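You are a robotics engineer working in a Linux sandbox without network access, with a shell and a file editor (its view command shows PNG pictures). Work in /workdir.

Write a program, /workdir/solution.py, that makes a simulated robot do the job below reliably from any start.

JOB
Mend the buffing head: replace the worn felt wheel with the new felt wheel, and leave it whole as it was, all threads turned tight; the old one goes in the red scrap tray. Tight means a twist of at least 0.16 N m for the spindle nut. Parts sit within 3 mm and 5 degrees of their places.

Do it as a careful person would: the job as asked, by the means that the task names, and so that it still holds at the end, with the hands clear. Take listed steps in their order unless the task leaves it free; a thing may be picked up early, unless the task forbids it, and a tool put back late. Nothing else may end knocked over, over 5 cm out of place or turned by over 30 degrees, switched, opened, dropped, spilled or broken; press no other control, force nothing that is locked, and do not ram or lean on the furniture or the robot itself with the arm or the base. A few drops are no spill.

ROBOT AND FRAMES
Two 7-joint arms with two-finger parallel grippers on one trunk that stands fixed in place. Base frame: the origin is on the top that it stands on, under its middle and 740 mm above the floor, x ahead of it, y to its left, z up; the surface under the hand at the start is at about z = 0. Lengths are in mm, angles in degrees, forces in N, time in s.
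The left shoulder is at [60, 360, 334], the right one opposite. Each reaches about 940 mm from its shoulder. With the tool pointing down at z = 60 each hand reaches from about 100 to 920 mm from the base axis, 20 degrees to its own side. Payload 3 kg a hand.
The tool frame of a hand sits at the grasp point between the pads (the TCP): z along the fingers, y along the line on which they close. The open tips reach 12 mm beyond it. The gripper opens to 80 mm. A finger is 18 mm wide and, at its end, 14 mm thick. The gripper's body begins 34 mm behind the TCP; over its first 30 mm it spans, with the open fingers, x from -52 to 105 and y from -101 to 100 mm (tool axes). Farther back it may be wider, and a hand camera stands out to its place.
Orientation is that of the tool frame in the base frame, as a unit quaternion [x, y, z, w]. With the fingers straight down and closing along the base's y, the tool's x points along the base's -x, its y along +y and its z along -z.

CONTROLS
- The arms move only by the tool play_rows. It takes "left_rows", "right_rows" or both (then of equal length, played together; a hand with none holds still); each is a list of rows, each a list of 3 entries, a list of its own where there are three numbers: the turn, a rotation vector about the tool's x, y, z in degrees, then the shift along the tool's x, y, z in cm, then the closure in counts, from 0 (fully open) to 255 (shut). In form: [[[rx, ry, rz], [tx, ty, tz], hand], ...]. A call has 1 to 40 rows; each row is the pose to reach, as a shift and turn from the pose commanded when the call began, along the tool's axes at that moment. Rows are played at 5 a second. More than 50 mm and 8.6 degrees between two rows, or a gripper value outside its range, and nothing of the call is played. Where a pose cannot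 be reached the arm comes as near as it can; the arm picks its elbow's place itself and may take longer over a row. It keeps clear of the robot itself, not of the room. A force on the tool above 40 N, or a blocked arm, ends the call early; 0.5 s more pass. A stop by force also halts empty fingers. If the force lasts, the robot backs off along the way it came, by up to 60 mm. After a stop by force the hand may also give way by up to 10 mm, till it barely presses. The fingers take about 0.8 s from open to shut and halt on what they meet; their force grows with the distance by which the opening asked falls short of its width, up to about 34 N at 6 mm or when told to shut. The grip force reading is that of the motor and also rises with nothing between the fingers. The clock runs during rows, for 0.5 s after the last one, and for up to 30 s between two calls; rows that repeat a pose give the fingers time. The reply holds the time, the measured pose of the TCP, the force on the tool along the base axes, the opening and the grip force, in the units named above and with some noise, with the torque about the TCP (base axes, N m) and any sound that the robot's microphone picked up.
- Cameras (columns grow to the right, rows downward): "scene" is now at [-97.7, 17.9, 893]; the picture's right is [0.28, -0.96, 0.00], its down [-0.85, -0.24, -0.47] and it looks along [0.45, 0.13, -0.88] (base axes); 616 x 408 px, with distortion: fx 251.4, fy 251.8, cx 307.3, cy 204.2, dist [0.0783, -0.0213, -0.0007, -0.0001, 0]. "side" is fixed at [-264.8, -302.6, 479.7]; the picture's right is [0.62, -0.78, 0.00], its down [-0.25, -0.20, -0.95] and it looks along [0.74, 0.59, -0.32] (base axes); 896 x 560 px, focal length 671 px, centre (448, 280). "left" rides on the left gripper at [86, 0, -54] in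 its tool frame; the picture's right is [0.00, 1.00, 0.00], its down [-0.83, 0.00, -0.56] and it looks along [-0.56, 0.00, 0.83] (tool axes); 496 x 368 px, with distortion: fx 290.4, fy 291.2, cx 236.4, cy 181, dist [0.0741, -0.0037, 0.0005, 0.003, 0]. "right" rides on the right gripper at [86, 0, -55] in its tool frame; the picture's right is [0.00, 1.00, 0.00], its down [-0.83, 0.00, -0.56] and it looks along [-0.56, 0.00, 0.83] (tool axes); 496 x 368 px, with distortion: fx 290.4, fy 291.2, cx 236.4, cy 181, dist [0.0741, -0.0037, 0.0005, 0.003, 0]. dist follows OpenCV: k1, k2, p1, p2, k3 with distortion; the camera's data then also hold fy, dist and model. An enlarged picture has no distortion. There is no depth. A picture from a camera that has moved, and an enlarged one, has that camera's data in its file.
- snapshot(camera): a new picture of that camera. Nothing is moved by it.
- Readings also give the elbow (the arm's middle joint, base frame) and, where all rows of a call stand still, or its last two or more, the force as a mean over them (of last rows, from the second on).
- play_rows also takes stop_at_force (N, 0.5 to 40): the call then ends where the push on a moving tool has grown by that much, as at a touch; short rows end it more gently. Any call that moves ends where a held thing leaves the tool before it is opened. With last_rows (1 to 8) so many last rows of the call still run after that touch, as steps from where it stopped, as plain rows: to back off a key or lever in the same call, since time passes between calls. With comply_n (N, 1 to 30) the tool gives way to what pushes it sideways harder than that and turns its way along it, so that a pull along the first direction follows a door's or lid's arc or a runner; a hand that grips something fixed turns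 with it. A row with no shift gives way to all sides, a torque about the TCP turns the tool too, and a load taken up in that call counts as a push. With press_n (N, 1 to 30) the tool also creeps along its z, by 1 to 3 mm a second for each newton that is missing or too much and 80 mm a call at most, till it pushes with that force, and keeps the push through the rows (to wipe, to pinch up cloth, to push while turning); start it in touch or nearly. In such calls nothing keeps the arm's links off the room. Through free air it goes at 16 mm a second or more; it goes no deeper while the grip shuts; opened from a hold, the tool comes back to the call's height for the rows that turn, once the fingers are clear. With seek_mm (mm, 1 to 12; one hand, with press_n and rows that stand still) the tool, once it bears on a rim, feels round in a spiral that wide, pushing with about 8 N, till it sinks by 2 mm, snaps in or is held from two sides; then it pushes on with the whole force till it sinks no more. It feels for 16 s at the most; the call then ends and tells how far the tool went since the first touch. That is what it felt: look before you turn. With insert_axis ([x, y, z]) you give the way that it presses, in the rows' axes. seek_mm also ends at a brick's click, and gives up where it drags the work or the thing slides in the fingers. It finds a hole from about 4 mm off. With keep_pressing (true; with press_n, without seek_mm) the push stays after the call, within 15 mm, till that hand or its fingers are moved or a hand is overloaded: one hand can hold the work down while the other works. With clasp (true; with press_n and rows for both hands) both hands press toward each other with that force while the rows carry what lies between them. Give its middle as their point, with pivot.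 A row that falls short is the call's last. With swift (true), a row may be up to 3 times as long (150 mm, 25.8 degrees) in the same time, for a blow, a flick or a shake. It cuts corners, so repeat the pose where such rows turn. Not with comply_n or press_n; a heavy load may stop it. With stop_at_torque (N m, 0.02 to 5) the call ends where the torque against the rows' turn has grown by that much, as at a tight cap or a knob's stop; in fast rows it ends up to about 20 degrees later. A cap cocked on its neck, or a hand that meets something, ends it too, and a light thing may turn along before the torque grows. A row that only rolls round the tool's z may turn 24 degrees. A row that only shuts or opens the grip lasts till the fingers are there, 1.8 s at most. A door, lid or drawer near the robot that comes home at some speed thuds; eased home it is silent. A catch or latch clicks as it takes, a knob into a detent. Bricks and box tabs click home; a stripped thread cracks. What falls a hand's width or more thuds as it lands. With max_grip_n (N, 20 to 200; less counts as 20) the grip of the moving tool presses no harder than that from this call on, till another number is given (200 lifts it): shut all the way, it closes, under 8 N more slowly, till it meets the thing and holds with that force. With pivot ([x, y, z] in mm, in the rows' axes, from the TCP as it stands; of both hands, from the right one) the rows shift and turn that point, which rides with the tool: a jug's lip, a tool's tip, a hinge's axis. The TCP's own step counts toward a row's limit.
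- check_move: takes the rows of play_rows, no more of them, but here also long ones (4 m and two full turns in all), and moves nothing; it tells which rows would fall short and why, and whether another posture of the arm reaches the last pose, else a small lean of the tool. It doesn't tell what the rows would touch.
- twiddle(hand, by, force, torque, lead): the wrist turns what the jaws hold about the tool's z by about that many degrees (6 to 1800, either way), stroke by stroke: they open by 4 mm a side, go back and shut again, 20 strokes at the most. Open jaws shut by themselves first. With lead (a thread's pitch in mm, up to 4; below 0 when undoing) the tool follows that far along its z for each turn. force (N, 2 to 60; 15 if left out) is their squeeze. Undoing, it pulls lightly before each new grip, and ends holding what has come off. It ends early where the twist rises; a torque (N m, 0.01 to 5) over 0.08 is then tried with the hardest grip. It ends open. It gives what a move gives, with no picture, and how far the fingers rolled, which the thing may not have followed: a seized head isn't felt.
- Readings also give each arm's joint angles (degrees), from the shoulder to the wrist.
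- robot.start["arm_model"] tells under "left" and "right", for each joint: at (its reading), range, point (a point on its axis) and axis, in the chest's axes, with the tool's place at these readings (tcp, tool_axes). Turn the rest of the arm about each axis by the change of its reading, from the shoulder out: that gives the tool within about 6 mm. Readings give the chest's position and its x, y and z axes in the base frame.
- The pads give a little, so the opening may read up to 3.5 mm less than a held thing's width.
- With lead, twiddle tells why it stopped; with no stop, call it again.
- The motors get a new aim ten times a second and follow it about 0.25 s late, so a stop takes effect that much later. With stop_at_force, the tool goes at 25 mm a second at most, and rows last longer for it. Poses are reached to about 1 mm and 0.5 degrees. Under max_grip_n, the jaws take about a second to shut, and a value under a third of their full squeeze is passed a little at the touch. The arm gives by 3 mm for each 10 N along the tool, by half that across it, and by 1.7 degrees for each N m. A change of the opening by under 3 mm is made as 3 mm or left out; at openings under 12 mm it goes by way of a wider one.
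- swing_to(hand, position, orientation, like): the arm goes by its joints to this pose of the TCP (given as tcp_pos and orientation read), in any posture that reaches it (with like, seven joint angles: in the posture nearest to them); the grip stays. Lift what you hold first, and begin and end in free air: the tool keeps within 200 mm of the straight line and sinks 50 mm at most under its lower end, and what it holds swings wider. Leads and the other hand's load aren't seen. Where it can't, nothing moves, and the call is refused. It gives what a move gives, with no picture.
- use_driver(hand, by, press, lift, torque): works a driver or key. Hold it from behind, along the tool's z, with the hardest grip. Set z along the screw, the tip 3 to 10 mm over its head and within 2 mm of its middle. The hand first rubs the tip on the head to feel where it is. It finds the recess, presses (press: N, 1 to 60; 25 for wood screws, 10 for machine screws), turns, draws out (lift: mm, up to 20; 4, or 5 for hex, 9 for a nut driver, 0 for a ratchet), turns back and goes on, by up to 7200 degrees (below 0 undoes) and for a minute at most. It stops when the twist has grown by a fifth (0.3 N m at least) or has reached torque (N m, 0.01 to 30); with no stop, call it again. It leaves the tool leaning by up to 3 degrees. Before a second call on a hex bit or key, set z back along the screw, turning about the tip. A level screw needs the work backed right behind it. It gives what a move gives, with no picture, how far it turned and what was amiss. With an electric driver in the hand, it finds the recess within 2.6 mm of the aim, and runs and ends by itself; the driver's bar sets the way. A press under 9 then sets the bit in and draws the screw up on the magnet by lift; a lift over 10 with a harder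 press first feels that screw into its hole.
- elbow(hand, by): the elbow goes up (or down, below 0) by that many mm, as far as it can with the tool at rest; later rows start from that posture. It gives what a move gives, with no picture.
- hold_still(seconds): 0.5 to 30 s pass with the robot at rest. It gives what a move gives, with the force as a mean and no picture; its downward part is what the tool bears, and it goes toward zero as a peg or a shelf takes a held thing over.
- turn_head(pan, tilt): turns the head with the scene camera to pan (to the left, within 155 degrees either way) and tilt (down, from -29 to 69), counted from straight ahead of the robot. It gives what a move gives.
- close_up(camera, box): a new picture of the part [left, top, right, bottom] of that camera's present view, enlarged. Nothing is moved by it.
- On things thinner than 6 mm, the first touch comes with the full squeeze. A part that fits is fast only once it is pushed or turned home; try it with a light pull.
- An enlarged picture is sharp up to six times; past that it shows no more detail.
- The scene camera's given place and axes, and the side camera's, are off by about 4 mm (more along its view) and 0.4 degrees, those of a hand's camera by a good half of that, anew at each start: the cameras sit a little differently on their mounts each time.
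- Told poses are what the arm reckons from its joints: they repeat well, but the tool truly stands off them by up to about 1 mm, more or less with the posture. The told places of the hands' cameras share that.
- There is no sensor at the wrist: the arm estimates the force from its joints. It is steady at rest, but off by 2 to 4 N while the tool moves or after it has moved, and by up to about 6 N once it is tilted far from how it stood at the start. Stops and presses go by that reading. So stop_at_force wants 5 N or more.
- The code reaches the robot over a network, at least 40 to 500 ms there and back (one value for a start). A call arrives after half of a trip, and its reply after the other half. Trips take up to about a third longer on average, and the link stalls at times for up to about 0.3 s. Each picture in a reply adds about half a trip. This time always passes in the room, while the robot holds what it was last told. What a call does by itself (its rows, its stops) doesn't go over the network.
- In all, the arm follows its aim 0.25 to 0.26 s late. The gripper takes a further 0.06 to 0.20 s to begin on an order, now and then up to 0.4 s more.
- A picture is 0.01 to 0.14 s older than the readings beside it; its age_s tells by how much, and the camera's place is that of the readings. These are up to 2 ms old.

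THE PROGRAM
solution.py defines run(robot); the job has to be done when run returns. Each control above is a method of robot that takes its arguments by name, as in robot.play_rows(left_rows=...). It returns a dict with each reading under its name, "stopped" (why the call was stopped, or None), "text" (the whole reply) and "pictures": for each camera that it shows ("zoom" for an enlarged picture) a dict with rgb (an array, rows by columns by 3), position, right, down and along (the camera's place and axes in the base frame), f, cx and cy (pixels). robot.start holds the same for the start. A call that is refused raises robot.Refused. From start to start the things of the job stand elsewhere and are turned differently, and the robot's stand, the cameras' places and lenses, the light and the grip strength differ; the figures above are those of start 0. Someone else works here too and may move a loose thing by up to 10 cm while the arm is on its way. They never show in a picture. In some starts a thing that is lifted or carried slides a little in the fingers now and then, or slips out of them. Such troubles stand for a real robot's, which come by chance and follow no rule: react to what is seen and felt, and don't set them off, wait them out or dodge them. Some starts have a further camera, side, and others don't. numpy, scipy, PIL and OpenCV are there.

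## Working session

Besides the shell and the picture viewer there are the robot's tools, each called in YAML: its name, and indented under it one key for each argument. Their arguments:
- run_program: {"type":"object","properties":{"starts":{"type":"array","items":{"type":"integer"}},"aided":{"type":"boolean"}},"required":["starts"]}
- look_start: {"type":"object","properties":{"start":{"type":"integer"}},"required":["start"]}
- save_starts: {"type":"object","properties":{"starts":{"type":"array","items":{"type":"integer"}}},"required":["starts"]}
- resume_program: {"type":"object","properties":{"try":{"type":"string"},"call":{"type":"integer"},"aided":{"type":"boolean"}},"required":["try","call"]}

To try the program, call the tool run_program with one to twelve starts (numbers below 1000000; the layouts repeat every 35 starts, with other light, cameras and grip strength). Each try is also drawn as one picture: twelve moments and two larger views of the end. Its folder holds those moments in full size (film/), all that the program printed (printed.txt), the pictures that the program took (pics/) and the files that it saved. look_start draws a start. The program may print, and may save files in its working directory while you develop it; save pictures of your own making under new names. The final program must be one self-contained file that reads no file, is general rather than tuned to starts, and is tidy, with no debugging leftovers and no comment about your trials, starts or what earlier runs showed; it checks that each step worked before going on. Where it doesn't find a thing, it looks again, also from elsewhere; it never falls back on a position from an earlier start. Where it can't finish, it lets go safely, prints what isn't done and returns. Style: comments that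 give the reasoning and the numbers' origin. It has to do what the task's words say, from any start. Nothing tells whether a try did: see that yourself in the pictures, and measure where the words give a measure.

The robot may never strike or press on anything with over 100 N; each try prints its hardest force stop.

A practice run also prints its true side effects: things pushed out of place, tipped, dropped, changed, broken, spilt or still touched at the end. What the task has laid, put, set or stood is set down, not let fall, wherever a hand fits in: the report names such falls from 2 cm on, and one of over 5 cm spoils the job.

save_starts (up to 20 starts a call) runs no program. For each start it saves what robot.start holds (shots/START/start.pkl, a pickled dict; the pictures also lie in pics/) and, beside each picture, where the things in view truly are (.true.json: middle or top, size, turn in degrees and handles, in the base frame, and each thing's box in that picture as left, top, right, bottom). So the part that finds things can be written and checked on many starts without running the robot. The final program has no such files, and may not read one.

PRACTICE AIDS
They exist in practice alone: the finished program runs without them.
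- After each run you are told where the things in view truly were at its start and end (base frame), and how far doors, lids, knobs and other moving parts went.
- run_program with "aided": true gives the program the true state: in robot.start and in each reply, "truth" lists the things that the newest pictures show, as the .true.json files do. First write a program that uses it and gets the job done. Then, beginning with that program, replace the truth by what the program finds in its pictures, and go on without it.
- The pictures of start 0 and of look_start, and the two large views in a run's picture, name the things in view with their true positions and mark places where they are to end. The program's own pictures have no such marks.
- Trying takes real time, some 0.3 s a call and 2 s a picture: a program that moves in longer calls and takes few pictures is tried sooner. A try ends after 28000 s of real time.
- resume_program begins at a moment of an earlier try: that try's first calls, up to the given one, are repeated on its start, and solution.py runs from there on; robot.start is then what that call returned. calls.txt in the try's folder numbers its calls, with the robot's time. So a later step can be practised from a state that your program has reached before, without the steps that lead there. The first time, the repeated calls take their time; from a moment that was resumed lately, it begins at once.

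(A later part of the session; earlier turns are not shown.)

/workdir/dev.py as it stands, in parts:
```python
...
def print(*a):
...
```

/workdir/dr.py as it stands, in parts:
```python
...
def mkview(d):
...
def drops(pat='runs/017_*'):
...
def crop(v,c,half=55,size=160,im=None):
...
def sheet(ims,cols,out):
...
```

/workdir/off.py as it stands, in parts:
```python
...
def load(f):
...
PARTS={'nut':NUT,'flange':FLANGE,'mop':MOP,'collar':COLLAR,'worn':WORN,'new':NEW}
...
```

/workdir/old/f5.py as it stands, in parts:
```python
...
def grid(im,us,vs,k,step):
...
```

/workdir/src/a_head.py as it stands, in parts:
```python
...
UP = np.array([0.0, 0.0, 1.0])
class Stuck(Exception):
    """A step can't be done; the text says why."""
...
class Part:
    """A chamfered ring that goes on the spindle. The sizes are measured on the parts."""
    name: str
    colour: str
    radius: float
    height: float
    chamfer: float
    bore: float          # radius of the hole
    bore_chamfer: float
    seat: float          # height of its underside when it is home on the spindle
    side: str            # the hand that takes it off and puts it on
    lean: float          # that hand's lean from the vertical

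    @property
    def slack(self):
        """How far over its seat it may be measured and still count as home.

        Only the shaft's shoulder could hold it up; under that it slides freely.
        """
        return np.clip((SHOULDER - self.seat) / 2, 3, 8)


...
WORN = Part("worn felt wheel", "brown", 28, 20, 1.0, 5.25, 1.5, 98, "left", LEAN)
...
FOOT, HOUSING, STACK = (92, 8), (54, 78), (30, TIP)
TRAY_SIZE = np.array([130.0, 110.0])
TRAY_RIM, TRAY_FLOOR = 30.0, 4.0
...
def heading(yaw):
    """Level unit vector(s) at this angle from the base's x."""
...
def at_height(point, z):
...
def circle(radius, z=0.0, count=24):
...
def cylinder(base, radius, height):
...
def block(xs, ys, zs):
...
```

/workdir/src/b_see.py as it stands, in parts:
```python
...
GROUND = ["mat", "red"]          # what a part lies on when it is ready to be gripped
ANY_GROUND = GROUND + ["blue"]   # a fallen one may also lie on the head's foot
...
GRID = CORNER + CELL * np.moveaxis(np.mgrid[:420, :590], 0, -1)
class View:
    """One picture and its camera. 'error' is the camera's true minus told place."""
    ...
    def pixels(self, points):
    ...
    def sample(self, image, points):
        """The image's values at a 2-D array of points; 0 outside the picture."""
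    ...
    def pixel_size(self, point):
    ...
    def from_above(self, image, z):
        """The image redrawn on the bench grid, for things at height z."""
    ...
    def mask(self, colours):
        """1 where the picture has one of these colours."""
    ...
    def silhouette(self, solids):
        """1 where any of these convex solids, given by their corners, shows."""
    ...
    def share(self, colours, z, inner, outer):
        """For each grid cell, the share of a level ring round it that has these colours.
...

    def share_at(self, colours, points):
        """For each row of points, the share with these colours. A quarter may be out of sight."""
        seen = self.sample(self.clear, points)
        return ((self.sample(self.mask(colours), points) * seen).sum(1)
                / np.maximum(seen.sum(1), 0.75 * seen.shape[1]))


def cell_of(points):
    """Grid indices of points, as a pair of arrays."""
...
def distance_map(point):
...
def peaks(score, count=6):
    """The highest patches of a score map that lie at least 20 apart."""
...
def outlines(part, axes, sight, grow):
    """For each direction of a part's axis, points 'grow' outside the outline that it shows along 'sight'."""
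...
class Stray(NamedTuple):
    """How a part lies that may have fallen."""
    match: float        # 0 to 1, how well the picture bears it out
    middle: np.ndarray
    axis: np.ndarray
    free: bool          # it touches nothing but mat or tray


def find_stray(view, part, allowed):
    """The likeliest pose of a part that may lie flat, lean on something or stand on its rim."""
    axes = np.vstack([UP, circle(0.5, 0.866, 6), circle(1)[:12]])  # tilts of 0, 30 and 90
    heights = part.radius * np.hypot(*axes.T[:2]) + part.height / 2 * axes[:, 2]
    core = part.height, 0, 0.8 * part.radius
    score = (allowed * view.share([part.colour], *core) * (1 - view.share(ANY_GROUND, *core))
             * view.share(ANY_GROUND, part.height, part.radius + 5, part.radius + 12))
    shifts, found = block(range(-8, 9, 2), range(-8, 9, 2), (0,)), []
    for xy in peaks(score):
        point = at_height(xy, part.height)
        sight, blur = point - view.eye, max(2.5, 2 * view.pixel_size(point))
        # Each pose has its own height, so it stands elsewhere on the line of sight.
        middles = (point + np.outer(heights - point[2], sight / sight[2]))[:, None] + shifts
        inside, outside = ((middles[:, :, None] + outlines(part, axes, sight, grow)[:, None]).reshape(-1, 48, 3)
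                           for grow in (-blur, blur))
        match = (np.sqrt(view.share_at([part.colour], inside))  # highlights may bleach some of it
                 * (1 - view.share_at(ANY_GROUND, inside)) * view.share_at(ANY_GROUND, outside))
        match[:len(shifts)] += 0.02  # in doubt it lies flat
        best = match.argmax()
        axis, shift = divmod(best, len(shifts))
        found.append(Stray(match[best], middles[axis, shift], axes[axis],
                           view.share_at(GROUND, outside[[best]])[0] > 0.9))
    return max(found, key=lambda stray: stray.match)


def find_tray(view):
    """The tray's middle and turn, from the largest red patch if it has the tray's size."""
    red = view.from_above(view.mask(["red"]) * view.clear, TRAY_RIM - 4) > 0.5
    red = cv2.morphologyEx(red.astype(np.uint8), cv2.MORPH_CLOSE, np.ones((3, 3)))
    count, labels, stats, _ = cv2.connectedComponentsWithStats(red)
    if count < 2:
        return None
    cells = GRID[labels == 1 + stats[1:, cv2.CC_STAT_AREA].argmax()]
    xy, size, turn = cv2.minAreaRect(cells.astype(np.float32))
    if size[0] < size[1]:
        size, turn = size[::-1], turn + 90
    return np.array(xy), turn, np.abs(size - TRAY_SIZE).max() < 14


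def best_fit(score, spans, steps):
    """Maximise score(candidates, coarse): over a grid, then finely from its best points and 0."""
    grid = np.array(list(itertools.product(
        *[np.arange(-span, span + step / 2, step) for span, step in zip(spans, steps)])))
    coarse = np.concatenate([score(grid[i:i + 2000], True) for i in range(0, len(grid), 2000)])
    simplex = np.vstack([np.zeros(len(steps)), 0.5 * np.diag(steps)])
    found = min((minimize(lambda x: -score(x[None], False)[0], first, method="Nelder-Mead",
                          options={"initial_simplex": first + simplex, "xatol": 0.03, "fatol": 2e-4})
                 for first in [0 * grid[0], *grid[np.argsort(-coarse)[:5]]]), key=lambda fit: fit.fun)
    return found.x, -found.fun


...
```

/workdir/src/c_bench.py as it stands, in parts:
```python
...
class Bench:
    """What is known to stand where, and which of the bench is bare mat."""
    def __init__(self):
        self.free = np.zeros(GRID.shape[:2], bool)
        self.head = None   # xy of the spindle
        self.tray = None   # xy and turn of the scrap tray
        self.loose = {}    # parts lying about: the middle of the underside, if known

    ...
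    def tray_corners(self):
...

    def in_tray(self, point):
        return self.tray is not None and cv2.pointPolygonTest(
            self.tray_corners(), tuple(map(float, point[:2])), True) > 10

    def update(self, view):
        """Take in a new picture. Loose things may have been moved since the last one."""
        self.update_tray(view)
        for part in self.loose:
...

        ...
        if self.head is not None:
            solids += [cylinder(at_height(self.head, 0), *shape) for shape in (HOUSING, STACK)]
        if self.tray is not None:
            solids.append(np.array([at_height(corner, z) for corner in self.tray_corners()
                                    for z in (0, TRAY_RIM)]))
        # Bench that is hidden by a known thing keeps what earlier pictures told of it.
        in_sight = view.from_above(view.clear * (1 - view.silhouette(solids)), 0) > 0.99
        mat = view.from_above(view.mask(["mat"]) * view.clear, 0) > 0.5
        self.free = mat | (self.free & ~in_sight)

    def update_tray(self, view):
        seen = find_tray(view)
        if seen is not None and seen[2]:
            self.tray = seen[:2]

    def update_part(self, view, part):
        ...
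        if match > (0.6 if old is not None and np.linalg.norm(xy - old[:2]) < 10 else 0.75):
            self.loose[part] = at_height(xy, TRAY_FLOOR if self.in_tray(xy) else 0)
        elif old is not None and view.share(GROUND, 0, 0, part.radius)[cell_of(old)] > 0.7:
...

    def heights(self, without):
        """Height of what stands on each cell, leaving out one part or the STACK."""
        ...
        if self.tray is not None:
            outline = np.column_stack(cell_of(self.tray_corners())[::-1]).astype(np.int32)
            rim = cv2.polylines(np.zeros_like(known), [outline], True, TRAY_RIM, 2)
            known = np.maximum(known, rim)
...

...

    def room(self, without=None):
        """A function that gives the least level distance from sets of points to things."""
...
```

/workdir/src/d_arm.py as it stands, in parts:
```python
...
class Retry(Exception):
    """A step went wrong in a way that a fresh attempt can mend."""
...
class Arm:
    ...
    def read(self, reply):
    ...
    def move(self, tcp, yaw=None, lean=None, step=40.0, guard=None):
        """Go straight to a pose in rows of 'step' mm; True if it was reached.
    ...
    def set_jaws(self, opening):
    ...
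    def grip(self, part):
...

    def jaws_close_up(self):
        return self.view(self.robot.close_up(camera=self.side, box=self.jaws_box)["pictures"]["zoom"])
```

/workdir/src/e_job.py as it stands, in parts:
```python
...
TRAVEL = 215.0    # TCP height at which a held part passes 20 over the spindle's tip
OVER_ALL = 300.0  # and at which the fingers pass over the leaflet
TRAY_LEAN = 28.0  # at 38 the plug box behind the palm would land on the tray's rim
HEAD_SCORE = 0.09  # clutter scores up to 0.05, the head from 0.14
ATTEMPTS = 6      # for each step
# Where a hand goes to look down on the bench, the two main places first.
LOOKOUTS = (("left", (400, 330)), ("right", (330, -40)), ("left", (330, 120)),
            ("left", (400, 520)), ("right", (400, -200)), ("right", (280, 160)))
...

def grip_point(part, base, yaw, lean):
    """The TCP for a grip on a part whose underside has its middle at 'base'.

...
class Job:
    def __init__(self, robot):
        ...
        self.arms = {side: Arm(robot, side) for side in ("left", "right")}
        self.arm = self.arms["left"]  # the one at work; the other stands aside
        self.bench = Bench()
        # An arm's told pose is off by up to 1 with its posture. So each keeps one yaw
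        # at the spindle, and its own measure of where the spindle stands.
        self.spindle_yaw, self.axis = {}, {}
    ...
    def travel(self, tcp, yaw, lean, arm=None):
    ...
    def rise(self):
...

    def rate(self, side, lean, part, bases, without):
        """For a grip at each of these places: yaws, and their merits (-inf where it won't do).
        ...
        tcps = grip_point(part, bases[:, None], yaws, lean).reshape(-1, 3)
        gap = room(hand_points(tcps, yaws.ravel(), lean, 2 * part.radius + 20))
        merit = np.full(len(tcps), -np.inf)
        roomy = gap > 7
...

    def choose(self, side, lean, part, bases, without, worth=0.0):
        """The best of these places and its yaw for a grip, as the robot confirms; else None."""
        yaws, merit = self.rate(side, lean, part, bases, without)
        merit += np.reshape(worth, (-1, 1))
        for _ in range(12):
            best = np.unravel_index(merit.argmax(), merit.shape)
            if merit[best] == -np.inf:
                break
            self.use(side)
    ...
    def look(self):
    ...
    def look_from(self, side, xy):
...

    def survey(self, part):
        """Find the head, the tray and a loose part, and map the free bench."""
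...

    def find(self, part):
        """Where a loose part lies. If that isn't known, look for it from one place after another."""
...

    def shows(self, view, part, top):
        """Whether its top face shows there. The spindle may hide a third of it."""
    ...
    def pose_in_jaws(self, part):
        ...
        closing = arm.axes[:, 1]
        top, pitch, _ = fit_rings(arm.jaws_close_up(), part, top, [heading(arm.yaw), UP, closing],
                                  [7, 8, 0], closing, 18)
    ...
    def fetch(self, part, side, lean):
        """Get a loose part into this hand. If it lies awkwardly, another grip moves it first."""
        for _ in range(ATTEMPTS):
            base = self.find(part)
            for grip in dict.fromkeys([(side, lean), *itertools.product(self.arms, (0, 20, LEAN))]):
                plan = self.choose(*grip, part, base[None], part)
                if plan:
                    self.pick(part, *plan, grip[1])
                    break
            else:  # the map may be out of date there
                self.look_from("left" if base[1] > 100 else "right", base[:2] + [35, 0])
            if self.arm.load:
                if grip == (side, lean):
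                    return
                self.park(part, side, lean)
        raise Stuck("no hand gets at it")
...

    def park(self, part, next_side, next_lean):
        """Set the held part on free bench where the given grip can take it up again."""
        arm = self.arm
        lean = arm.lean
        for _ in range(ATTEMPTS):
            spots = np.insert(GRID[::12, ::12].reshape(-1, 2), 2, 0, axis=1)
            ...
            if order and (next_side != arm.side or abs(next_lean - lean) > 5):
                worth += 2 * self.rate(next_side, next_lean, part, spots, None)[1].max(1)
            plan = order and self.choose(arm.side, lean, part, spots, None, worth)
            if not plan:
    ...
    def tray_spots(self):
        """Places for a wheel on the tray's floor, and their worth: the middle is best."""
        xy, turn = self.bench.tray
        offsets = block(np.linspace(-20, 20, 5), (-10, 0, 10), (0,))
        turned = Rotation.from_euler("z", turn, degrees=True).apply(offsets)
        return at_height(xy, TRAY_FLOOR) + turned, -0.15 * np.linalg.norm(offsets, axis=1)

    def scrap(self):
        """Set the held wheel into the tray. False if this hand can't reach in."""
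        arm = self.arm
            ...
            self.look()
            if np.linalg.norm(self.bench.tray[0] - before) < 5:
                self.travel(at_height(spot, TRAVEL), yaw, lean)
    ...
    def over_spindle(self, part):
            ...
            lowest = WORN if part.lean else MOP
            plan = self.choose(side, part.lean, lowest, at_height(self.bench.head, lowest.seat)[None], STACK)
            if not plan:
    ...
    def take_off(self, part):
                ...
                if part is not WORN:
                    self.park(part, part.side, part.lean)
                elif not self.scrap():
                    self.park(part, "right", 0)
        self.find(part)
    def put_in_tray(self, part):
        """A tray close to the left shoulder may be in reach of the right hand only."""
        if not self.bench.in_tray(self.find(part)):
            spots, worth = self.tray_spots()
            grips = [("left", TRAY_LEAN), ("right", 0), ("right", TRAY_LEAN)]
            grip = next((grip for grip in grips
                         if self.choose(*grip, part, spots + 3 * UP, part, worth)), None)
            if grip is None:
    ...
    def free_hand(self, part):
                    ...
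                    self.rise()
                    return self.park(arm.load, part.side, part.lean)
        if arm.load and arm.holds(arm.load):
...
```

```bash
cd /workdir && cat > t12.py <<'E'
from dr import *
# false matches: parts still on the spindle, or masked out
ims=[]; res={}
for d in drops():
    for vd in d['views'][:3]:
        v=mkview(vd)
        for P in PARTS.values():
            al=distance_map(np.array(d['head']))>54
            t=d['truth'].get(P.name)
            if t and t['centre'][2]<90: al=al&(distance_map(np.array(t['centre']))>P.radius+25)
            s=find_stray(v,P,al); res.setdefault(P.name,[]).append((s.match,v,s,d['id']))
for n,r in res.items():
    r.sort(key=lambda x:-x[0]); print(n,np.round([x[0] for x in r[:12]],2),np.round(r[len(r)//4][0],2))
    for m,v,s,i in r[:24:2]:
        im,_=crop(v,s.middle,half=60,size=130); cv2.putText(im,'%s %.2f'%(n[-6:],m),(2,12),0,.4,(0,255,255),1); cv2.putText(im,'%d,%d'%tuple(s.middle[:2]),(2,125),0,.4,(0,255,255),1); ims.append(im)
sheet(ims,12,'v/a.png')
E
time python t12.py
```

```text
spindle nut [0.78 0.76 0.73 0.69 0.69 0.68 0.68 0.68 0.63 0.63 0.61 0.61] 0.58
clamping flange [0.86 0.85 0.83 0.82 0.79 0.79 0.78 0.78 0.77 0.76 0.75 0.75] 0.64
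cotton mop [0.64 0.56 0.5  0.48 0.48 0.47 0.47 0.44 0.44 0.44 0.44 0.43] 0.34
spacer collar [0.63 0.62 0.58 0.55 0.54 0.51 0.51 0.51 0.5  0.49 0.48 0.47] 0.33
worn felt wheel [0.63 0.62 0.62 0.61 0.61 0.61 0.6  0.6  0.59 0.59 0.58 0.57] 0.49
new felt wheel [0.79 0.78 0.66 0.65 0.64 0.64 0.64 0.63 0.6  0.6  0.6  0.59] 0.54
real	5m9.922s
user	4m46.793s
sys	0m25.965s
```

View /workdir/v/a.png

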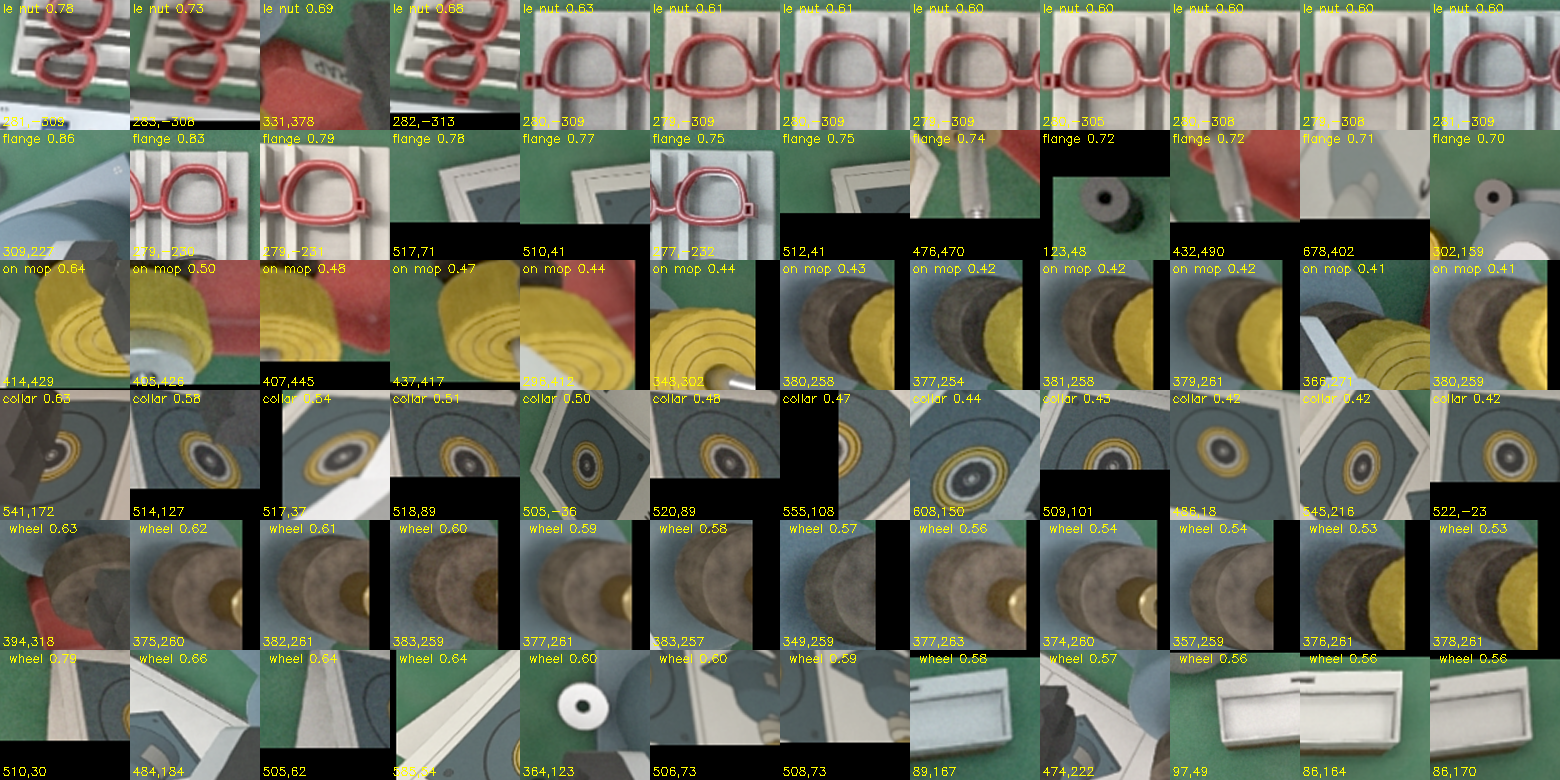

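```bash
cd /workdir && python - <<'E'
import re
def sub(s,a,b,n=1):
    assert s.count(a)>=1,a
    assert n==0 or s.count(a)==n,(a,s.count(a))
    return s.replace(a,b)
s=open('src/b_see.py').read()
i=s.index('def find_stray'); j=s.index('def best_fit')
s=s[:i]+'''def find_stray(view, part, allowed):
    """The likeliest pose of a part that may lie flat, lean on something or stand on its rim."""
    axes = np.vstack([UP, circle(0.5, 0.866, 6), circle(1)[:12]])  # tilts of 0, 30 and 90
    heights = part.radius * np.hypot(*axes.T[:2]) + part.height / 2 * axes[:, 2]
    ground = view.mask(ANY_GROUND)
    own = view.mask([part.colour]) * (1 - ground)
    # Outside its outline should be ground; something of another colour counts half.
    marks = np.dstack([own, 1 - ground, (ground + 1 - own) / 2])
    core = part.height, 0, 0.8 * part.radius
    score = (allowed * view.share([part.colour], *core) * (1 - view.share(ANY_GROUND, *core))
             * view.share(ANY_GROUND, part.height, part.radius + 5, part.radius + 12))
    shifts, found = block(range(-8, 9, 2), range(-8, 9, 2), (0,)), []
    for xy in peaks(score):
        point = at_height(xy, part.height)
        sight, blur = point - view.eye, max(2.5, 2 * view.pixel_size(point))
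        # Each pose has its own height, so it stands elsewhere on the line of sight.
        middles = (point + np.outer(heights - point[2], sight / sight[2]))[:, None] + shifts
        inside, outside = (np.vstack(middles[:, :, None] + outlines(part, axes, sight, grow)[:, None])
                           for grow in (-blur, blur))
        within, without = view.sample(marks, inside), view.sample(marks, outside)
        edge = np.abs(view.sample(view.tone, inside) - view.sample(view.tone, outside)).sum(-1) > 0.15
        # Highlights may bleach some of its colour, so that weighs less than its shape.
        match = (view.mean_seen(within[..., 0], inside) ** 0.5
                 * view.mean_seen(within[..., 1] * without[..., 2] * edge, outside)
                 * allowed[cell_of(np.vstack(middles))])
        match[:len(shifts)] += 0.02  # in doubt it lies flat
        best = match.argmax()
        axis, shift = divmod(best, len(shifts))
        found.append(Stray(match[best], middles[axis, shift], axes[axis],
                           view.share_at(GROUND, outside[[best]])[0] > 0.9))
    return max(found, key=lambda stray: stray.match)


def find_tray(view):
    """The largest red patch: its middle, its turn, and how far its size is off the tray's."""
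    red = view.from_above(view.mask(["red"]) * view.clear, TRAY_RIM - 4) > 0.5
    red = cv2.morphologyEx(red.astype(np.uint8), cv2.MORPH_CLOSE, np.ones((3, 3)))
    count, labels, stats, _ = cv2.connectedComponentsWithStats(red)
    if count < 2:
        return None, 0, np.inf
    cells = GRID[labels == 1 + stats[1:, cv2.CC_STAT_AREA].argmax()]
    xy, size, turn = cv2.minAreaRect(cells.astype(np.float32))
    if size[0] < size[1]:
        size, turn = size[::-1], turn + 90
    return np.array(xy), turn, np.abs(size - TRAY_SIZE).max()


'''+s[j:]
s=sub(s,'''    def share_at(self, colours, points):
        """For each row of points, the share with these colours. A quarter may be out of sight."""
        seen = self.sample(self.clear, points)
        return ((self.sample(self.mask(colours), points) * seen).sum(1)
                / np.maximum(seen.sum(1), 0.75 * seen.shape[1]))
''','''    def mean_seen(self, values, points):
        """For each row of points, the mean of their values. A quarter may be out of sight."""
        seen = self.sample(self.clear, points)
        return (values * seen).sum(1) / np.maximum(seen.sum(1), 0.75 * seen.shape[1])

    def share_at(self, colours, points):
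        """For each row of points, the share that has these colours."""
        return self.mean_seen(self.sample(self.mask(colours), points), points)
''')
s=sub(s,'''    free: bool          # it touches nothing but mat or tray
''','''    free: bool          # it touches nothing but mat or tray

    @property
    def on_rim(self):
        return self.axis[2] < 0.5
''')
open('src/b_see.py','w').write(s)

s=open('src/c_bench.py').read()
s=sub(s,'''        self.free = np.zeros(GRID.shape[:2], bool)
''','''        self.free = np.zeros(GRID.shape[:2], bool)  # bare when it was last seen
        self.once_free = self.free.copy()
''')
s=sub(s,'''        self.free = mat | (self.free & ~in_sight)
''','''        self.free = mat | (self.free & ~in_sight)
        self.once_free |= mat
''')
s=sub(s,'''        seen = find_tray(view)
        if seen is not None and seen[2]:
            self.tray = seen[:2]
''','''        if self.tray is not None:
            inner = self.tray_points(np.linspace(-50, 50, 8), np.linspace(-40, 40, 6), TRAY_RIM / 2)
            if view.share_at(["mat"], inner[None])[0] > 0.1:
                self.tray = None  # it has been moved
        # A patch that is cut off at one end can pass for the tray turned by 90,
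        # so only a close match replaces what is known.
        xy, turn, error = find_tray(view)
        if error < (14 if self.tray is None else 7):
            self.tray = xy, turn
''')
s=sub(s,'''    def in_tray(self, point):''','''    def tray_points(self, along, across, z):
        xy, turn = self.tray
        return at_height(xy, 0) + Rotation.from_euler("z", turn, degrees=True).apply(block(along, across, (z,)))

    def in_tray(self, point):''')
s=sub(s,'''    def heights(self, without):''','''    def stray(self, view, part, allowed):
        """How a fallen part lies. It can only be on mat, on the head's foot or in the tray."""
        view.clear *= 1 - view.silhouette([cylinder(at_height(self.head, 0), *STACK)])
        ground = (self.once_free | (distance_map(self.head) < FOOT[0])).astype(np.uint8)
        if self.tray is not None:
            cv2.fillConvexPoly(ground, self.tray_outline(), 1)
        return find_stray(view, part, allowed * ground * (distance_map(self.head) > HOUSING[0]))

    def heights(self, without):''')
s=sub(s,'''    def tray_points(''','''    def tray_outline(self):
        """The corners as a polygon to draw on the grid."""
        return np.column_stack(cell_of(self.tray_corners())[::-1]).astype(np.int32)

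    def tray_points(''')
s=sub(s,'''            outline = np.column_stack(cell_of(self.tray_corners())[::-1]).astype(np.int32)
''','''            outline = self.tray_outline()
''')
open('src/c_bench.py','w').write(s)

s=open('src/d_arm.py').read()
s=sub(s,'''    def jaws_close_up(self):
        return self.view(self.robot.close_up(camera=self.side, box=self.jaws_box)["pictures"]["zoom"])
''','''    def close_up(self, box):
        return self.view(self.robot.close_up(camera=self.side, box=box)["pictures"]["zoom"])
''')
open('src/d_arm.py','w').write(s)

s=open('src/e_job.py').read()
s=re.sub(r'grip_point\(part, ','grip_point(',s)
s=sub(s,'def grip_point(base','def grip_point(base')
s=sub(s,'arm.jaws_close_up()','arm.close_up(arm.jaws_box)')
s=sub(s,'''TRAY_LEAN = 28.0 ''','''MOST_LEAN = 45.0  # with the fingertips on the bench, the plug box is then 4 over it
TRAY_LEAN = 28.0 ''')
s=sub(s,'''        self.bench = Bench()
''','''        self.bench = Bench()
        self.fallen = set()  # parts that may not lie flat
''')
s=sub(s,'def rate(self, side, lean, part, bases, without):','def rate(self, side, lean, opening, bases, without):')
s=sub(s,'lean, 2 * part.radius + 20))\n        merit','lean, opening))\n        merit')
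s=sub(s,'def choose(self, side, lean, part, bases, without, worth=0.0):','def choose(self, side, lean, opening, bases, without, worth=0.0):')
s=sub(s,'''        """The best of these places and its yaw for a grip, as the robot confirms; else None."""
        yaws, merit = self.rate(side, lean, part, bases, without)
        merit += np.reshape(worth, (-1, 1))
''','''        """The best of these places and its yaw for a grip, as the robot confirms; else None.

        'worth' adds to the merits: one value for each place, or for each place and yaw.
        """
        yaws, merit = self.rate(side, lean, opening, bases, without)
        merit += np.reshape(worth, (len(bases) if np.ndim(worth) else 1, -1))
''')
s=sub(s,'''    def survey(self, part):''','''    def look_over(self, point):
        """Look straight down on a point, or from as near as a hand gets with ease."""
        xy = np.clip(point[:2] + [39, 0], [280, -250], [500, 560])  # the camera is 39 behind the TCP
        return self.look_from("left" if xy[1] > 120 else "right", xy)

    def lookouts(self):
        """The places to look from, the nearest first."""
        return sorted(LOOKOUTS, key=lambda each: np.linalg.norm(self.arm.tcp[:2] - each[1]))

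    def survey(self, part):''')
i=s.index('    def find(self, part):'); j=s.index('    def shows(')
s=s[:i]+'''    def inspect(self, part, point):
        """How a part lies near this point, from an enlarged picture; None if it isn't there."""
        view = self.look_over(point)
        corners = view.pixels(point + block((-65, 65), (-65, 65), (0,))).clip(0, view.rgb.shape[1::-1])
        box = np.array([corners.min(0), corners.max(0)], int)
        if np.ptp(box, axis=0).min() > 40:
            view = self.arm.close_up(box.ravel().tolist())
        stray = self.bench.stray(view, part, distance_map(point) < 45)
        return stray if stray.match > STRAY_MATCH else None

    def search(self, part):
        """How a part lies, wherever it is. Each likely spot is checked from straight above."""
        bench, unchecked = self.bench, np.ones(GRID.shape[:2], bool)
        for lookout in [None] + self.lookouts():
            view = self.look_from(*lookout) if lookout else self.look()
            guess = bench.stray(view, part, unchecked)
            for point in (bench.loose.setdefault(part), guess.middle if guess.match > 0.4 else None):
                if point is not None and unchecked[cell_of(point)]:
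                    stray = self.inspect(part, point)
                    if stray:
                        bench.loose[part] = bench.base_under(stray.middle)
                        return stray
                    unchecked &= distance_map(point) > 25
        raise Retry("it is nowhere to be seen")

    def find(self, part):
        """Where a loose part lies flat. One that may have fallen is put to rights first."""
        if part in self.fallen or self.bench.loose.get(part) is None:
            for _ in range(ATTEMPTS):
                stray = self.search(part)
                if stray.on_rim:
                    changed = self.lay_flat(part, stray) or self.drag(part, stray.middle, stray.axis)
                else:
                    changed = not stray.free and self.drag(part, stray.middle)
                if not changed:
                    break
            else:
                self.search(part)
            self.fallen.discard(part)
        return self.bench.loose[part]

    def find_tray(self):
        for lookout in self.lookouts():
            if self.bench.tray is None:
                self.look_from(*lookout)
        if self.bench.tray is None:
            raise Stuck("the tray is nowhere to be seen")

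'''+s[j:]
s=sub(s,'''        tcp = grip_point(top - part.height * UP, yaw, lean)
        if not (arm.move(tcp + 20 * UP, yaw, lean, step=10, guard=10)
                and arm.move(tcp, yaw, lean, step=5, guard=10)):
            raise Retry("the fingers met something on the way down")
        arm.grip(part)
        del self.bench.loose[part]
        self.bench.free |= distance_map(top) < part.radius + 10
        self.rise()
''','''        self.grab(part, top - part.height * UP, yaw, lean)

    def grab(self, part, base, yaw, lean):
        """The last of the way down, slowly; then grip and lift."""
        arm, tcp = self.arm, grip_point(base, yaw, lean)
        if not (arm.move(tcp + 20 * UP, yaw, lean, step=10, guard=10)
                and arm.move(tcp, yaw, lean, step=5, guard=10)):
            raise Retry("the fingers met something on the way down")
        arm.grip(part)
        self.bench.loose.pop(part, None)
        self.bench.free |= distance_map(base) < part.radius + 10
        self.rise()

    def lay_flat(self, part, stray):
        """Grip a part that stands on its rim and set it down turned by 45; False if no grip fits.

        It then drops onto its face: even the collar, the stoutest, does so from 34 on.
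        """
        base = at_height(stray.middle, max(part.radius - 14, 0))  # for pads at its middle
        for side, lean in itertools.product(self.arms, (0, MOST_LEAN)):
            yaws, _ = self.rate(side, lean, part.opening, base[None], part)
            square = np.abs(heading(yaws) @ stray.axis) > 0.98  # to the jaws, within 11
            plan = self.choose(side, lean, part.opening, base[None], part, np.where(square, 0, -np.inf))
            if plan:
                self.arm.set_jaws(part.opening)
                self.travel(at_height(base, TRAVEL), plan[1], lean)
                self.arm.move(grip_point(*plan, lean) + 70 * UP, step=30)
                self.grab(part, *plan, lean)
                self.park(part, MOST_LEAN - lean, part.side, part.lean)
                return True
        return False

    def drag(self, part, point, axis=None):
        """Pull a part toward the open with the shut fingertips on its top; False if there's no way.

        That needs far less room than a grip, and the pads hold better than the mat does.
        A part on its rim goes along its axis only, or it would roll off.
        """
        top = part.height if axis is None else 2 * part.radius
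        start = at_height(point, max(top + FOOT[1], 20))
        ways = circle(1, count=12) if axis is None else np.array([axis, -axis])
        ahead = at_height(point, 0) + DRAG * np.array([ways, 2 * ways])
        worth = (np.minimum(self.bench.room(part)(ahead[:, :, None]), 50)
                 + 0.3 * np.linalg.norm(ahead[..., :2] - self.bench.head, axis=-1)).sum(0)
        for way, side, lean in itertools.product(ways[np.argsort(-worth)[:4]], self.arms, (20, 40, 55, 0)):
            _, at_end = self.rate(side, lean, 0, start[None] + DRAG * way, part)
            plan = at_end.max() > -np.inf and self.choose(side, lean, 0, start[None], part, at_end)
            if plan:
                break
        else:
            return False
        arm, tcp = self.arm, grip_point(*plan, lean)
        arm.set_jaws(0)
        self.travel(at_height(tcp, TRAVEL), plan[1], lean)
        arm.move(tcp + 50 * UP, step=30)
        arm.move(tcp + 10 * UP, step=10, guard=10)
        if not arm.move(tcp + (top - start[2] - 10) * UP, step=3, guard=6):
            arm.move(arm.tcp - 2 * UP)  # the arm's give turns this into 7 to 11 N
            arm.move(arm.tcp + DRAG * way, step=4, guard=15)
            self.bench.loose[part] = self.bench.base_under(point + arm.tcp - tcp)
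        self.rise()
        arm.set_jaws(80)
        return True
''')
s=sub(s,'''            else:  # the map may be out of date there
                self.look_from("left" if base[1] > 100 else "right", base[:2] + [35, 0])
''','''            else:
                self.drag(part, self.search(part).middle)
                self.fallen.add(part)
''')
s=sub(s,'plan = self.choose(*grip, part, base[None], part)','plan = self.choose(*grip, part.opening, base[None], part)')
s=sub(s,'self.park(part, side, lean)','self.park(part, grip[1], side, lean)')
s=sub(s,'''    def park(self, part, next_side, next_lean):
        """Set the held part on free bench where the given grip can take it up again."""
        arm = self.arm
        lean = arm.lean
''','''    def park(self, part, lean, next_side, next_lean):
        """Set the held part on free bench, where the next grip can take it up again."""
        arm = self.arm
''')
s=sub(s,'self.rate(next_side, next_lean, part, spots, None)','self.rate(next_side, next_lean, part.opening, spots, None)')
s=sub(s,'self.choose(arm.side, lean, part, spots, None, worth)','self.choose(arm.side, lean, part.opening, spots, None, worth)')
s=sub(s,'''        xy, turn = self.bench.tray
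        offsets = block(np.linspace(-20, 20, 5), (-10, 0, 10), (0,))
        turned = Rotation.from_euler("z", turn, degrees=True).apply(offsets)
        return at_height(xy, TRAY_FLOOR) + turned, -0.15 * np.linalg.norm(offsets, axis=1)
''','''        spots = self.bench.tray_points(np.linspace(-20, 20, 5), (-10, 0, 10), TRAY_FLOOR)
        return spots, -0.15 * np.linalg.norm(spots - spots.mean(0), axis=1)
''')
s=sub(s,'''        """Set the held wheel into the tray. False if this hand can't reach in."""''','''        """Set the held wheel into the tray. False if this hand can't reach in, or the tray is gone."""''')
s=sub(s,'''        for _ in range(ATTEMPTS):
            spots, worth = self.tray_spots()
            plan = self.choose(arm.side, lean, WORN, spots''','''        for _ in range(ATTEMPTS):
            if self.bench.tray is None:
                return False
            spots, worth = self.tray_spots()
            plan = self.choose(arm.side, lean, WORN.opening, spots''')
s=sub(s,'if np.linalg.norm(self.bench.tray[0] - before) < 5:','if self.bench.tray is not None and np.linalg.norm(self.bench.tray[0] - before) < 5:')
s=sub(s,'plan = self.choose(side, part.lean, lowest, at_height','plan = self.choose(side, part.lean, lowest.opening, at_height')
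s=sub(s,'self.park(part, part.side, part.lean)','self.park(part, part.lean, part.side, part.lean)')
s=sub(s,'self.park(part, "right", 0)','self.park(part, self.arm.lean, "right", 0)')
s=sub(s,'''        if not self.bench.in_tray(self.find(part)):
            spots''','''        self.find_tray()
        if not self.bench.in_tray(self.find(part)):
            self.find_tray()
            spots''')
s=sub(s,'self.choose(*grip, part, spots + 3 * UP','self.choose(*grip, part.opening, spots + 3 * UP')
s=sub(s,'self.park(arm.load, part.side, part.lean)','self.park(part, arm.lean, part.side, part.lean)')
s=sub(s,'''        arm = self.arm
        for _ in range(ATTEMPTS):
            if arm.load and arm.holds''','''        arm = self.arm
        self.fallen.add(part)
        for _ in range(ATTEMPTS):
            if arm.load and arm.holds''')
s=sub(s,'2 * part.radius + 20','part.opening',0)
s=sub(s,'ATTEMPTS = 6 ','STRAY_MATCH = 0.55\nDRAG = 40.0\nATTEMPTS = 6 ')
open('src/e_job.py','w').write(s)

s=open('src/a_head.py').read()
s=sub(s,'''    @property
    def slack''','''    @property
    def opening(self):
        """Of the jaws, to come down round it."""
        return 2 * self.radius + 20

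    @property
    def slack''')
open('src/a_head.py','w').write(s)
s=open('src/c_bench.py').read()
s=sub(s,'self.loose[part] = at_height(xy, TRAY_FLOOR if self.in_tray(xy) else 0)','self.loose[part] = self.base_under(xy)')
s=sub(s,'''    def update(self, view):''','''    def base_under(self, point):
        return at_height(point, TRAY_FLOOR if self.in_tray(point) else 0)

    def update(self, view):''')
open('src/c_bench.py','w').write(s)
E
./mk.sh; cat > t11.py <<'E'
from dr import *
from multiprocessing import Pool
cv2.setNumThreads(1)
def one(run):
    out=[]; b=Bench()
    for d in drops(run):
        t=d['t']; c=np.array(t['centre']); P=d['P']; b.head=np.array(d['head']); b.tray=d['tray']
        if not b.once_free.any():
            for f in sorted(glob.glob(run+'/pics/0[01][0-9]_*.png'))[:7]:
                if 'side' not in f: b.once_free|=View(load(f)).from_above(View(load(f)).mask(['mat']),0)>.5
        if c[2]>90: continue
        o=[]
        for vd in d['views']:
            v=mkview(vd); s=b.stray(v,P,True); e=np.linalg.norm(s.middle[:2]-c[:2]); f=b.stray(v,P,distance_map(c)>P.radius+25)
            o.append('%.2f e%3.0f t%2.0f%s x%.2f'%(s.match,min(e,999),np.degrees(np.arccos(s.axis[2])),'F' if s.free else '-',f.match))
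        out.append('%-10s t%3d z%2d '%(d['id'],min(t['tilt'],180-t['tilt']),max(0,t['foot_top_z'][0]))+' | '.join(o))
    return '\n'.join(out)
print('\n'.join(Pool(2).map(one,sorted(glob.glob('runs/017_*')))))
E
time python t11.py
```

```text
536 nut    t  0 z 8 0.93 e  3 t30- x0.47 | 0.92 e  2 t90- x0.23 | 1.01 e  3 t 0- x0.22 | 0.90 e  1 t30- x0.26
536 flange t  0 z 0 1.00 e  2 t 0F x0.54 | 1.00 e  3 t 0F x0.56 | 1.00 e  1 t 0F x0.49 | 0.99 e  1 t 0F x0.45
536 mop    t  0 z 0 0.85 e  2 t 0- x0.02 | 0.89 e  4 t30- x0.02 | 0.93 e  2 t30- x0.02 | 0.93 e  1 t30- x0.02
536 collar t  0 z 0 1.01 e  1 t 0F x0.07 | 0.86 e  0 t30F x0.42 | 1.01 e  0 t 0F x0.03 | 0.86 e  0 t 0F x0.05
536 worn   t 90 z 0 0.82 e  2 t90- x0.03 | 0.83 e  2 t90- x0.02 | 0.86 e  1 t90- x0.03 | 0.82 e  3 t90- x0.10
572 nut    t  0 z 0 0.87 e  0 t30F x0.35 | 0.92 e  2 t90F x0.32 | 0.90 e  2 t 0F x0.45 | 0.99 e  2 t 0F x0.44
572 flange t  0 z 0 1.00 e  1 t 0F x0.55 | 1.02 e  2 t 0F x0.57 | 0.97 e  3 t30F x0.54 | 1.01 e  2 t 0F x0.63
572 mop    t  0 z20 0.39 e 19 t90- x0.02 | 0.42 e 19 t90- x0.02 | 0.38 e 20 t90- x0.02 | 0.35 e 21 t90- x0.02
572 collar t  0 z 0 0.95 e  3 t 0- x0.07 | 0.96 e  1 t30- x0.19 | 1.01 e  1 t 0F x0.07 | 0.98 e  2 t 0- x0.12
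572 worn   t 21 z 0 0.73 e  1 t30- x0.19 | 0.84 e  1 t30- x0.02 | 0.85 e  2 t30- x0.21 | 0.84 e  1 t30- x0.20
608 nut    t 17 z 0 0.57 e  4 t90- x0.51 | 0.89 e  1 t30- x0.31 | 0.94 e  1 t 0- x0.02 | 0.83 e  3 t 0- x0.03
608 flange t 15 z 0 0.98 e  6 t 0- x0.53 | 1.01 e  3 t 0- x0.54 | 1.01 e  1 t 0- x0.46 | 0.96 e  1 t 0- x0.42
608 mop    t 90 z 0 0.02 e524 t 0- x0.02 | 0.93 e  2 t90- x0.02 | 0.98 e  1 t90F x0.02 | 0.93 e  1 t90- x0.02
608 collar t  0 z 0 0.99 e  2 t 0- x0.02 | 0.85 e  0 t 0F x0.27 | 1.00 e  2 t 0F x0.02 | 0.92 e  1 t 0F x0.02
644 nut    t  0 z 0 0.64 e  2 t 0- x0.59 | 0.87 e  3 t90F x0.24 | 0.85 e  2 t 0F x0.10 | 0.90 e  1 t 0F x0.13
644 flange t  0 z 0 0.97 e  2 t 0F x0.60 | 0.97 e  1 t 0- x0.63 | 0.97 e  2 t 0- x0.78 | 0.98 e  2 t 0- x0.68
644 mop    t  0 z 0 1.00 e  8 t30F x0.02 | 1.00 e  5 t30F x0.02 | 1.00 e  3 t30F x0.02 | 1.00 e  3 t30F x0.02
644 collar t 90 z 0 1.00 e  1 t90F x0.02 | 0.99 e  1 t90F x0.19 | 0.98 e  2 t90F x0.13 | 0.99 e  1 t90F x0.17
644 worn   t  9 z 0 1.00 e  2 t 0- x0.03 | 0.95 e  2 t 0- x0.02 | 0.96 e  2 t 0- x0.14 | 0.99 e  1 t 0- x0.04
680 nut    t  0 z 0 0.82 e  3 t30F x0.52 | 0.94 e  2 t 0F x0.26 | 0.95 e  2 t 0F x0.27 | 0.91 e  2 t 0F x0.19
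680 flange t 21 z 6 0.56 e210 t30- x0.56 | 0.69 e  2 t30- x0.56 | 0.72 e  1 t30- x0.54 | 0.77 e  4 t 0- x0.59
680 mop    t  0 z 0 0.99 e  3 t 0F x0.02 | 1.00 e  3 t 0F x0.02 | 1.00 e  4 t30F x0.02 | 1.00 e  2 t 0F x0.02
680 collar t  0 z 0 1.00 e  1 t30F x0.02 | 0.96 e  2 t30F x0.12 | 1.02 e  0 t 0F x0.02 | 1.01 e  1 t 0F x0.06
680 worn   t  0 z 0 0.96 e  2 t 0F x0.02 | 0.87 e  2 t 0F x0.02 | 1.01 e  1 t 0F x0.02 | 0.97 e  2 t 0F x0.07
716 nut    t  0 z 0 0.58 e  3 t90- x0.51 | 0.94 e  2 t90F x0.29 | 0.84 e  1 t 0F x0.26 | 0.95 e  1 t 0F x0.31

789 nut    t  0 z 8 0.86 e  2 t90- x0.41 | 0.90 e  3 t90- x0.29 | 0.90 e  4 t 0- x0.32 | 0.91 e  2 t 0- x0.21
789 flange t  0 z 0 0.70 e 11 t90- x0.67 | 0.98 e  1 t30F x0.54 | 1.00 e  0 t 0F x0.51 | 1.01 e  1 t 0F x0.63
789 mop    t  0 z 0 0.95 e  7 t30- x0.02 | 0.97 e  5 t30F x0.02 | 0.94 e  3 t30- x0.02 | 0.94 e  3 t30- x0.02
789 collar t 90 z 0 0.77 e  1 t30- x0.27 | 0.88 e  2 t90- x0.36 | 0.94 e  2 t90F x0.16 | 0.89 e  2 t90- x0.14
789 worn   t  0 z 0 0.95 e  1 t 0F x0.03 | 0.88 e  3 t 0F x0.25 | 0.96 e  2 t 0F x0.08 | 1.01 e  0 t 0F x0.08
825 nut    t  0 z 0 0.95 e  2 t 0F x0.58 | 0.70 e  3 t90- x0.31 | 0.91 e  1 t 0F x0.21 | 0.92 e  1 t 0F x0.02
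825 flange t 15 z 0 0.99 e  3 t30- x0.46 | 1.01 e  3 t 0- x0.61 | 1.01 e  1 t 0- x0.53 | 0.97 e  2 t30- x0.52
825 mop    t 25 z 0 0.89 e  2 t30- x0.02 | 0.83 e  2 t30- x0.02 | 0.87 e  2 t30- x0.02 | 0.87 e  3 t30- x0.02
864 nut    t  0 z 0 0.94 e  1 t 0F x0.54 | 0.89 e  1 t30F x0.24 | 0.97 e  1 t 0F x0.28
864 flange t  0 z 0 0.83 e  2 t 0- x0.68 | 0.83 e  1 t 0- x0.75 | 0.93 e  3 t30- x0.52 | 0.96 e  1 t 0- x0.53
864 mop    t  9 z 0 0.93 e  6 t30- x0.02 | 0.92 e  4 t30- x0.02 | 0.89 e  3 t30- x0.02 | 0.89 e  3 t30- x0.02
864 collar t  0 z 8 0.89 e  3 t30- x0.02 | 0.57 e  5 t90- x0.35 | 0.97 e  2 t30- x0.02 | 0.87 e  2 t30- x0.19
864 worn   t 30 z 0 0.86 e  1 t30- x0.02 | 0.77 e  2 t30- x0.02 | 0.84 e  1 t30- x0.02 | 0.86 e  1 t30- x0.04
900 nut    t  0 z 0 0.72 e  2 t30- x0.53 | 0.89 e  4 t 0F x0.31 | 0.85 e  2 t 0F x0.17 | 0.90 e  2 t 0F x0.22
900 flange t  0 z 0 1.01 e  1 t 0F x0.59 | 1.02 e  3 t 0F x0.53 | 1.02 e  3 t 0F x0.48 | 1.01 e  3 t 0F x0.43
900 mop    t  0 z 0 1.00 e  2 t 0F x0.02 | 1.00 e  7 t30F x0.02 | 0.99 e  3 t30F x0.02 | 0.99 e  2 t30F x0.02
900 collar t 90 z 0 0.78 e  1 t90- x0.03 | 0.74 e  3 t90- x0.12
900 worn   t 33 z 0 0.89 e  2 t30F x0.02 | 0.88 e  1 t30F x0.02 | 0.94 e  2 t30F x0.02 | 0.88 e  1 t30F x0.02
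936 nut    t  0 z 0 0.89 e  1 t 0F x0.53 | 0.86 e  2 t 0F x0.25 | 0.80 e  0 t 0F x0.25 | 0.97 e  2 t 0F x0.29
936 flange t  0 z 0 0.93 e  1 t 0F x0.67 | 0.97 e  2 t 0F x0.54 | 0.99 e  1 t 0F x0.54 | 0.86 e  1 t 0- x0.56
936 mop    t 17 z 6 0.69 e  3 t30- x0.02 | 0.76 e  2 t30- x0.02 | 0.76 e  0 t30- x0.02 | 0.73 e  0 t30- x0.02
936 collar t  0 z 0 1.00 e  2 t30F x0.02 | 0.82 e  2 t90- x0.34 | 1.01 e  3 t 0F x0.03 | 0.80 e  2 t 0F x0.36
936 worn   t 10 z 0 0.95 e  4 t 0- x0.08 | 0.93 e  0 t 0- x0.02 | 0.94 e  3 t 0- x0.02 | 0.94 e  3 t 0- x0.07
real	1m11.706s
user	2m4.585s
sys	0m9.242s
```

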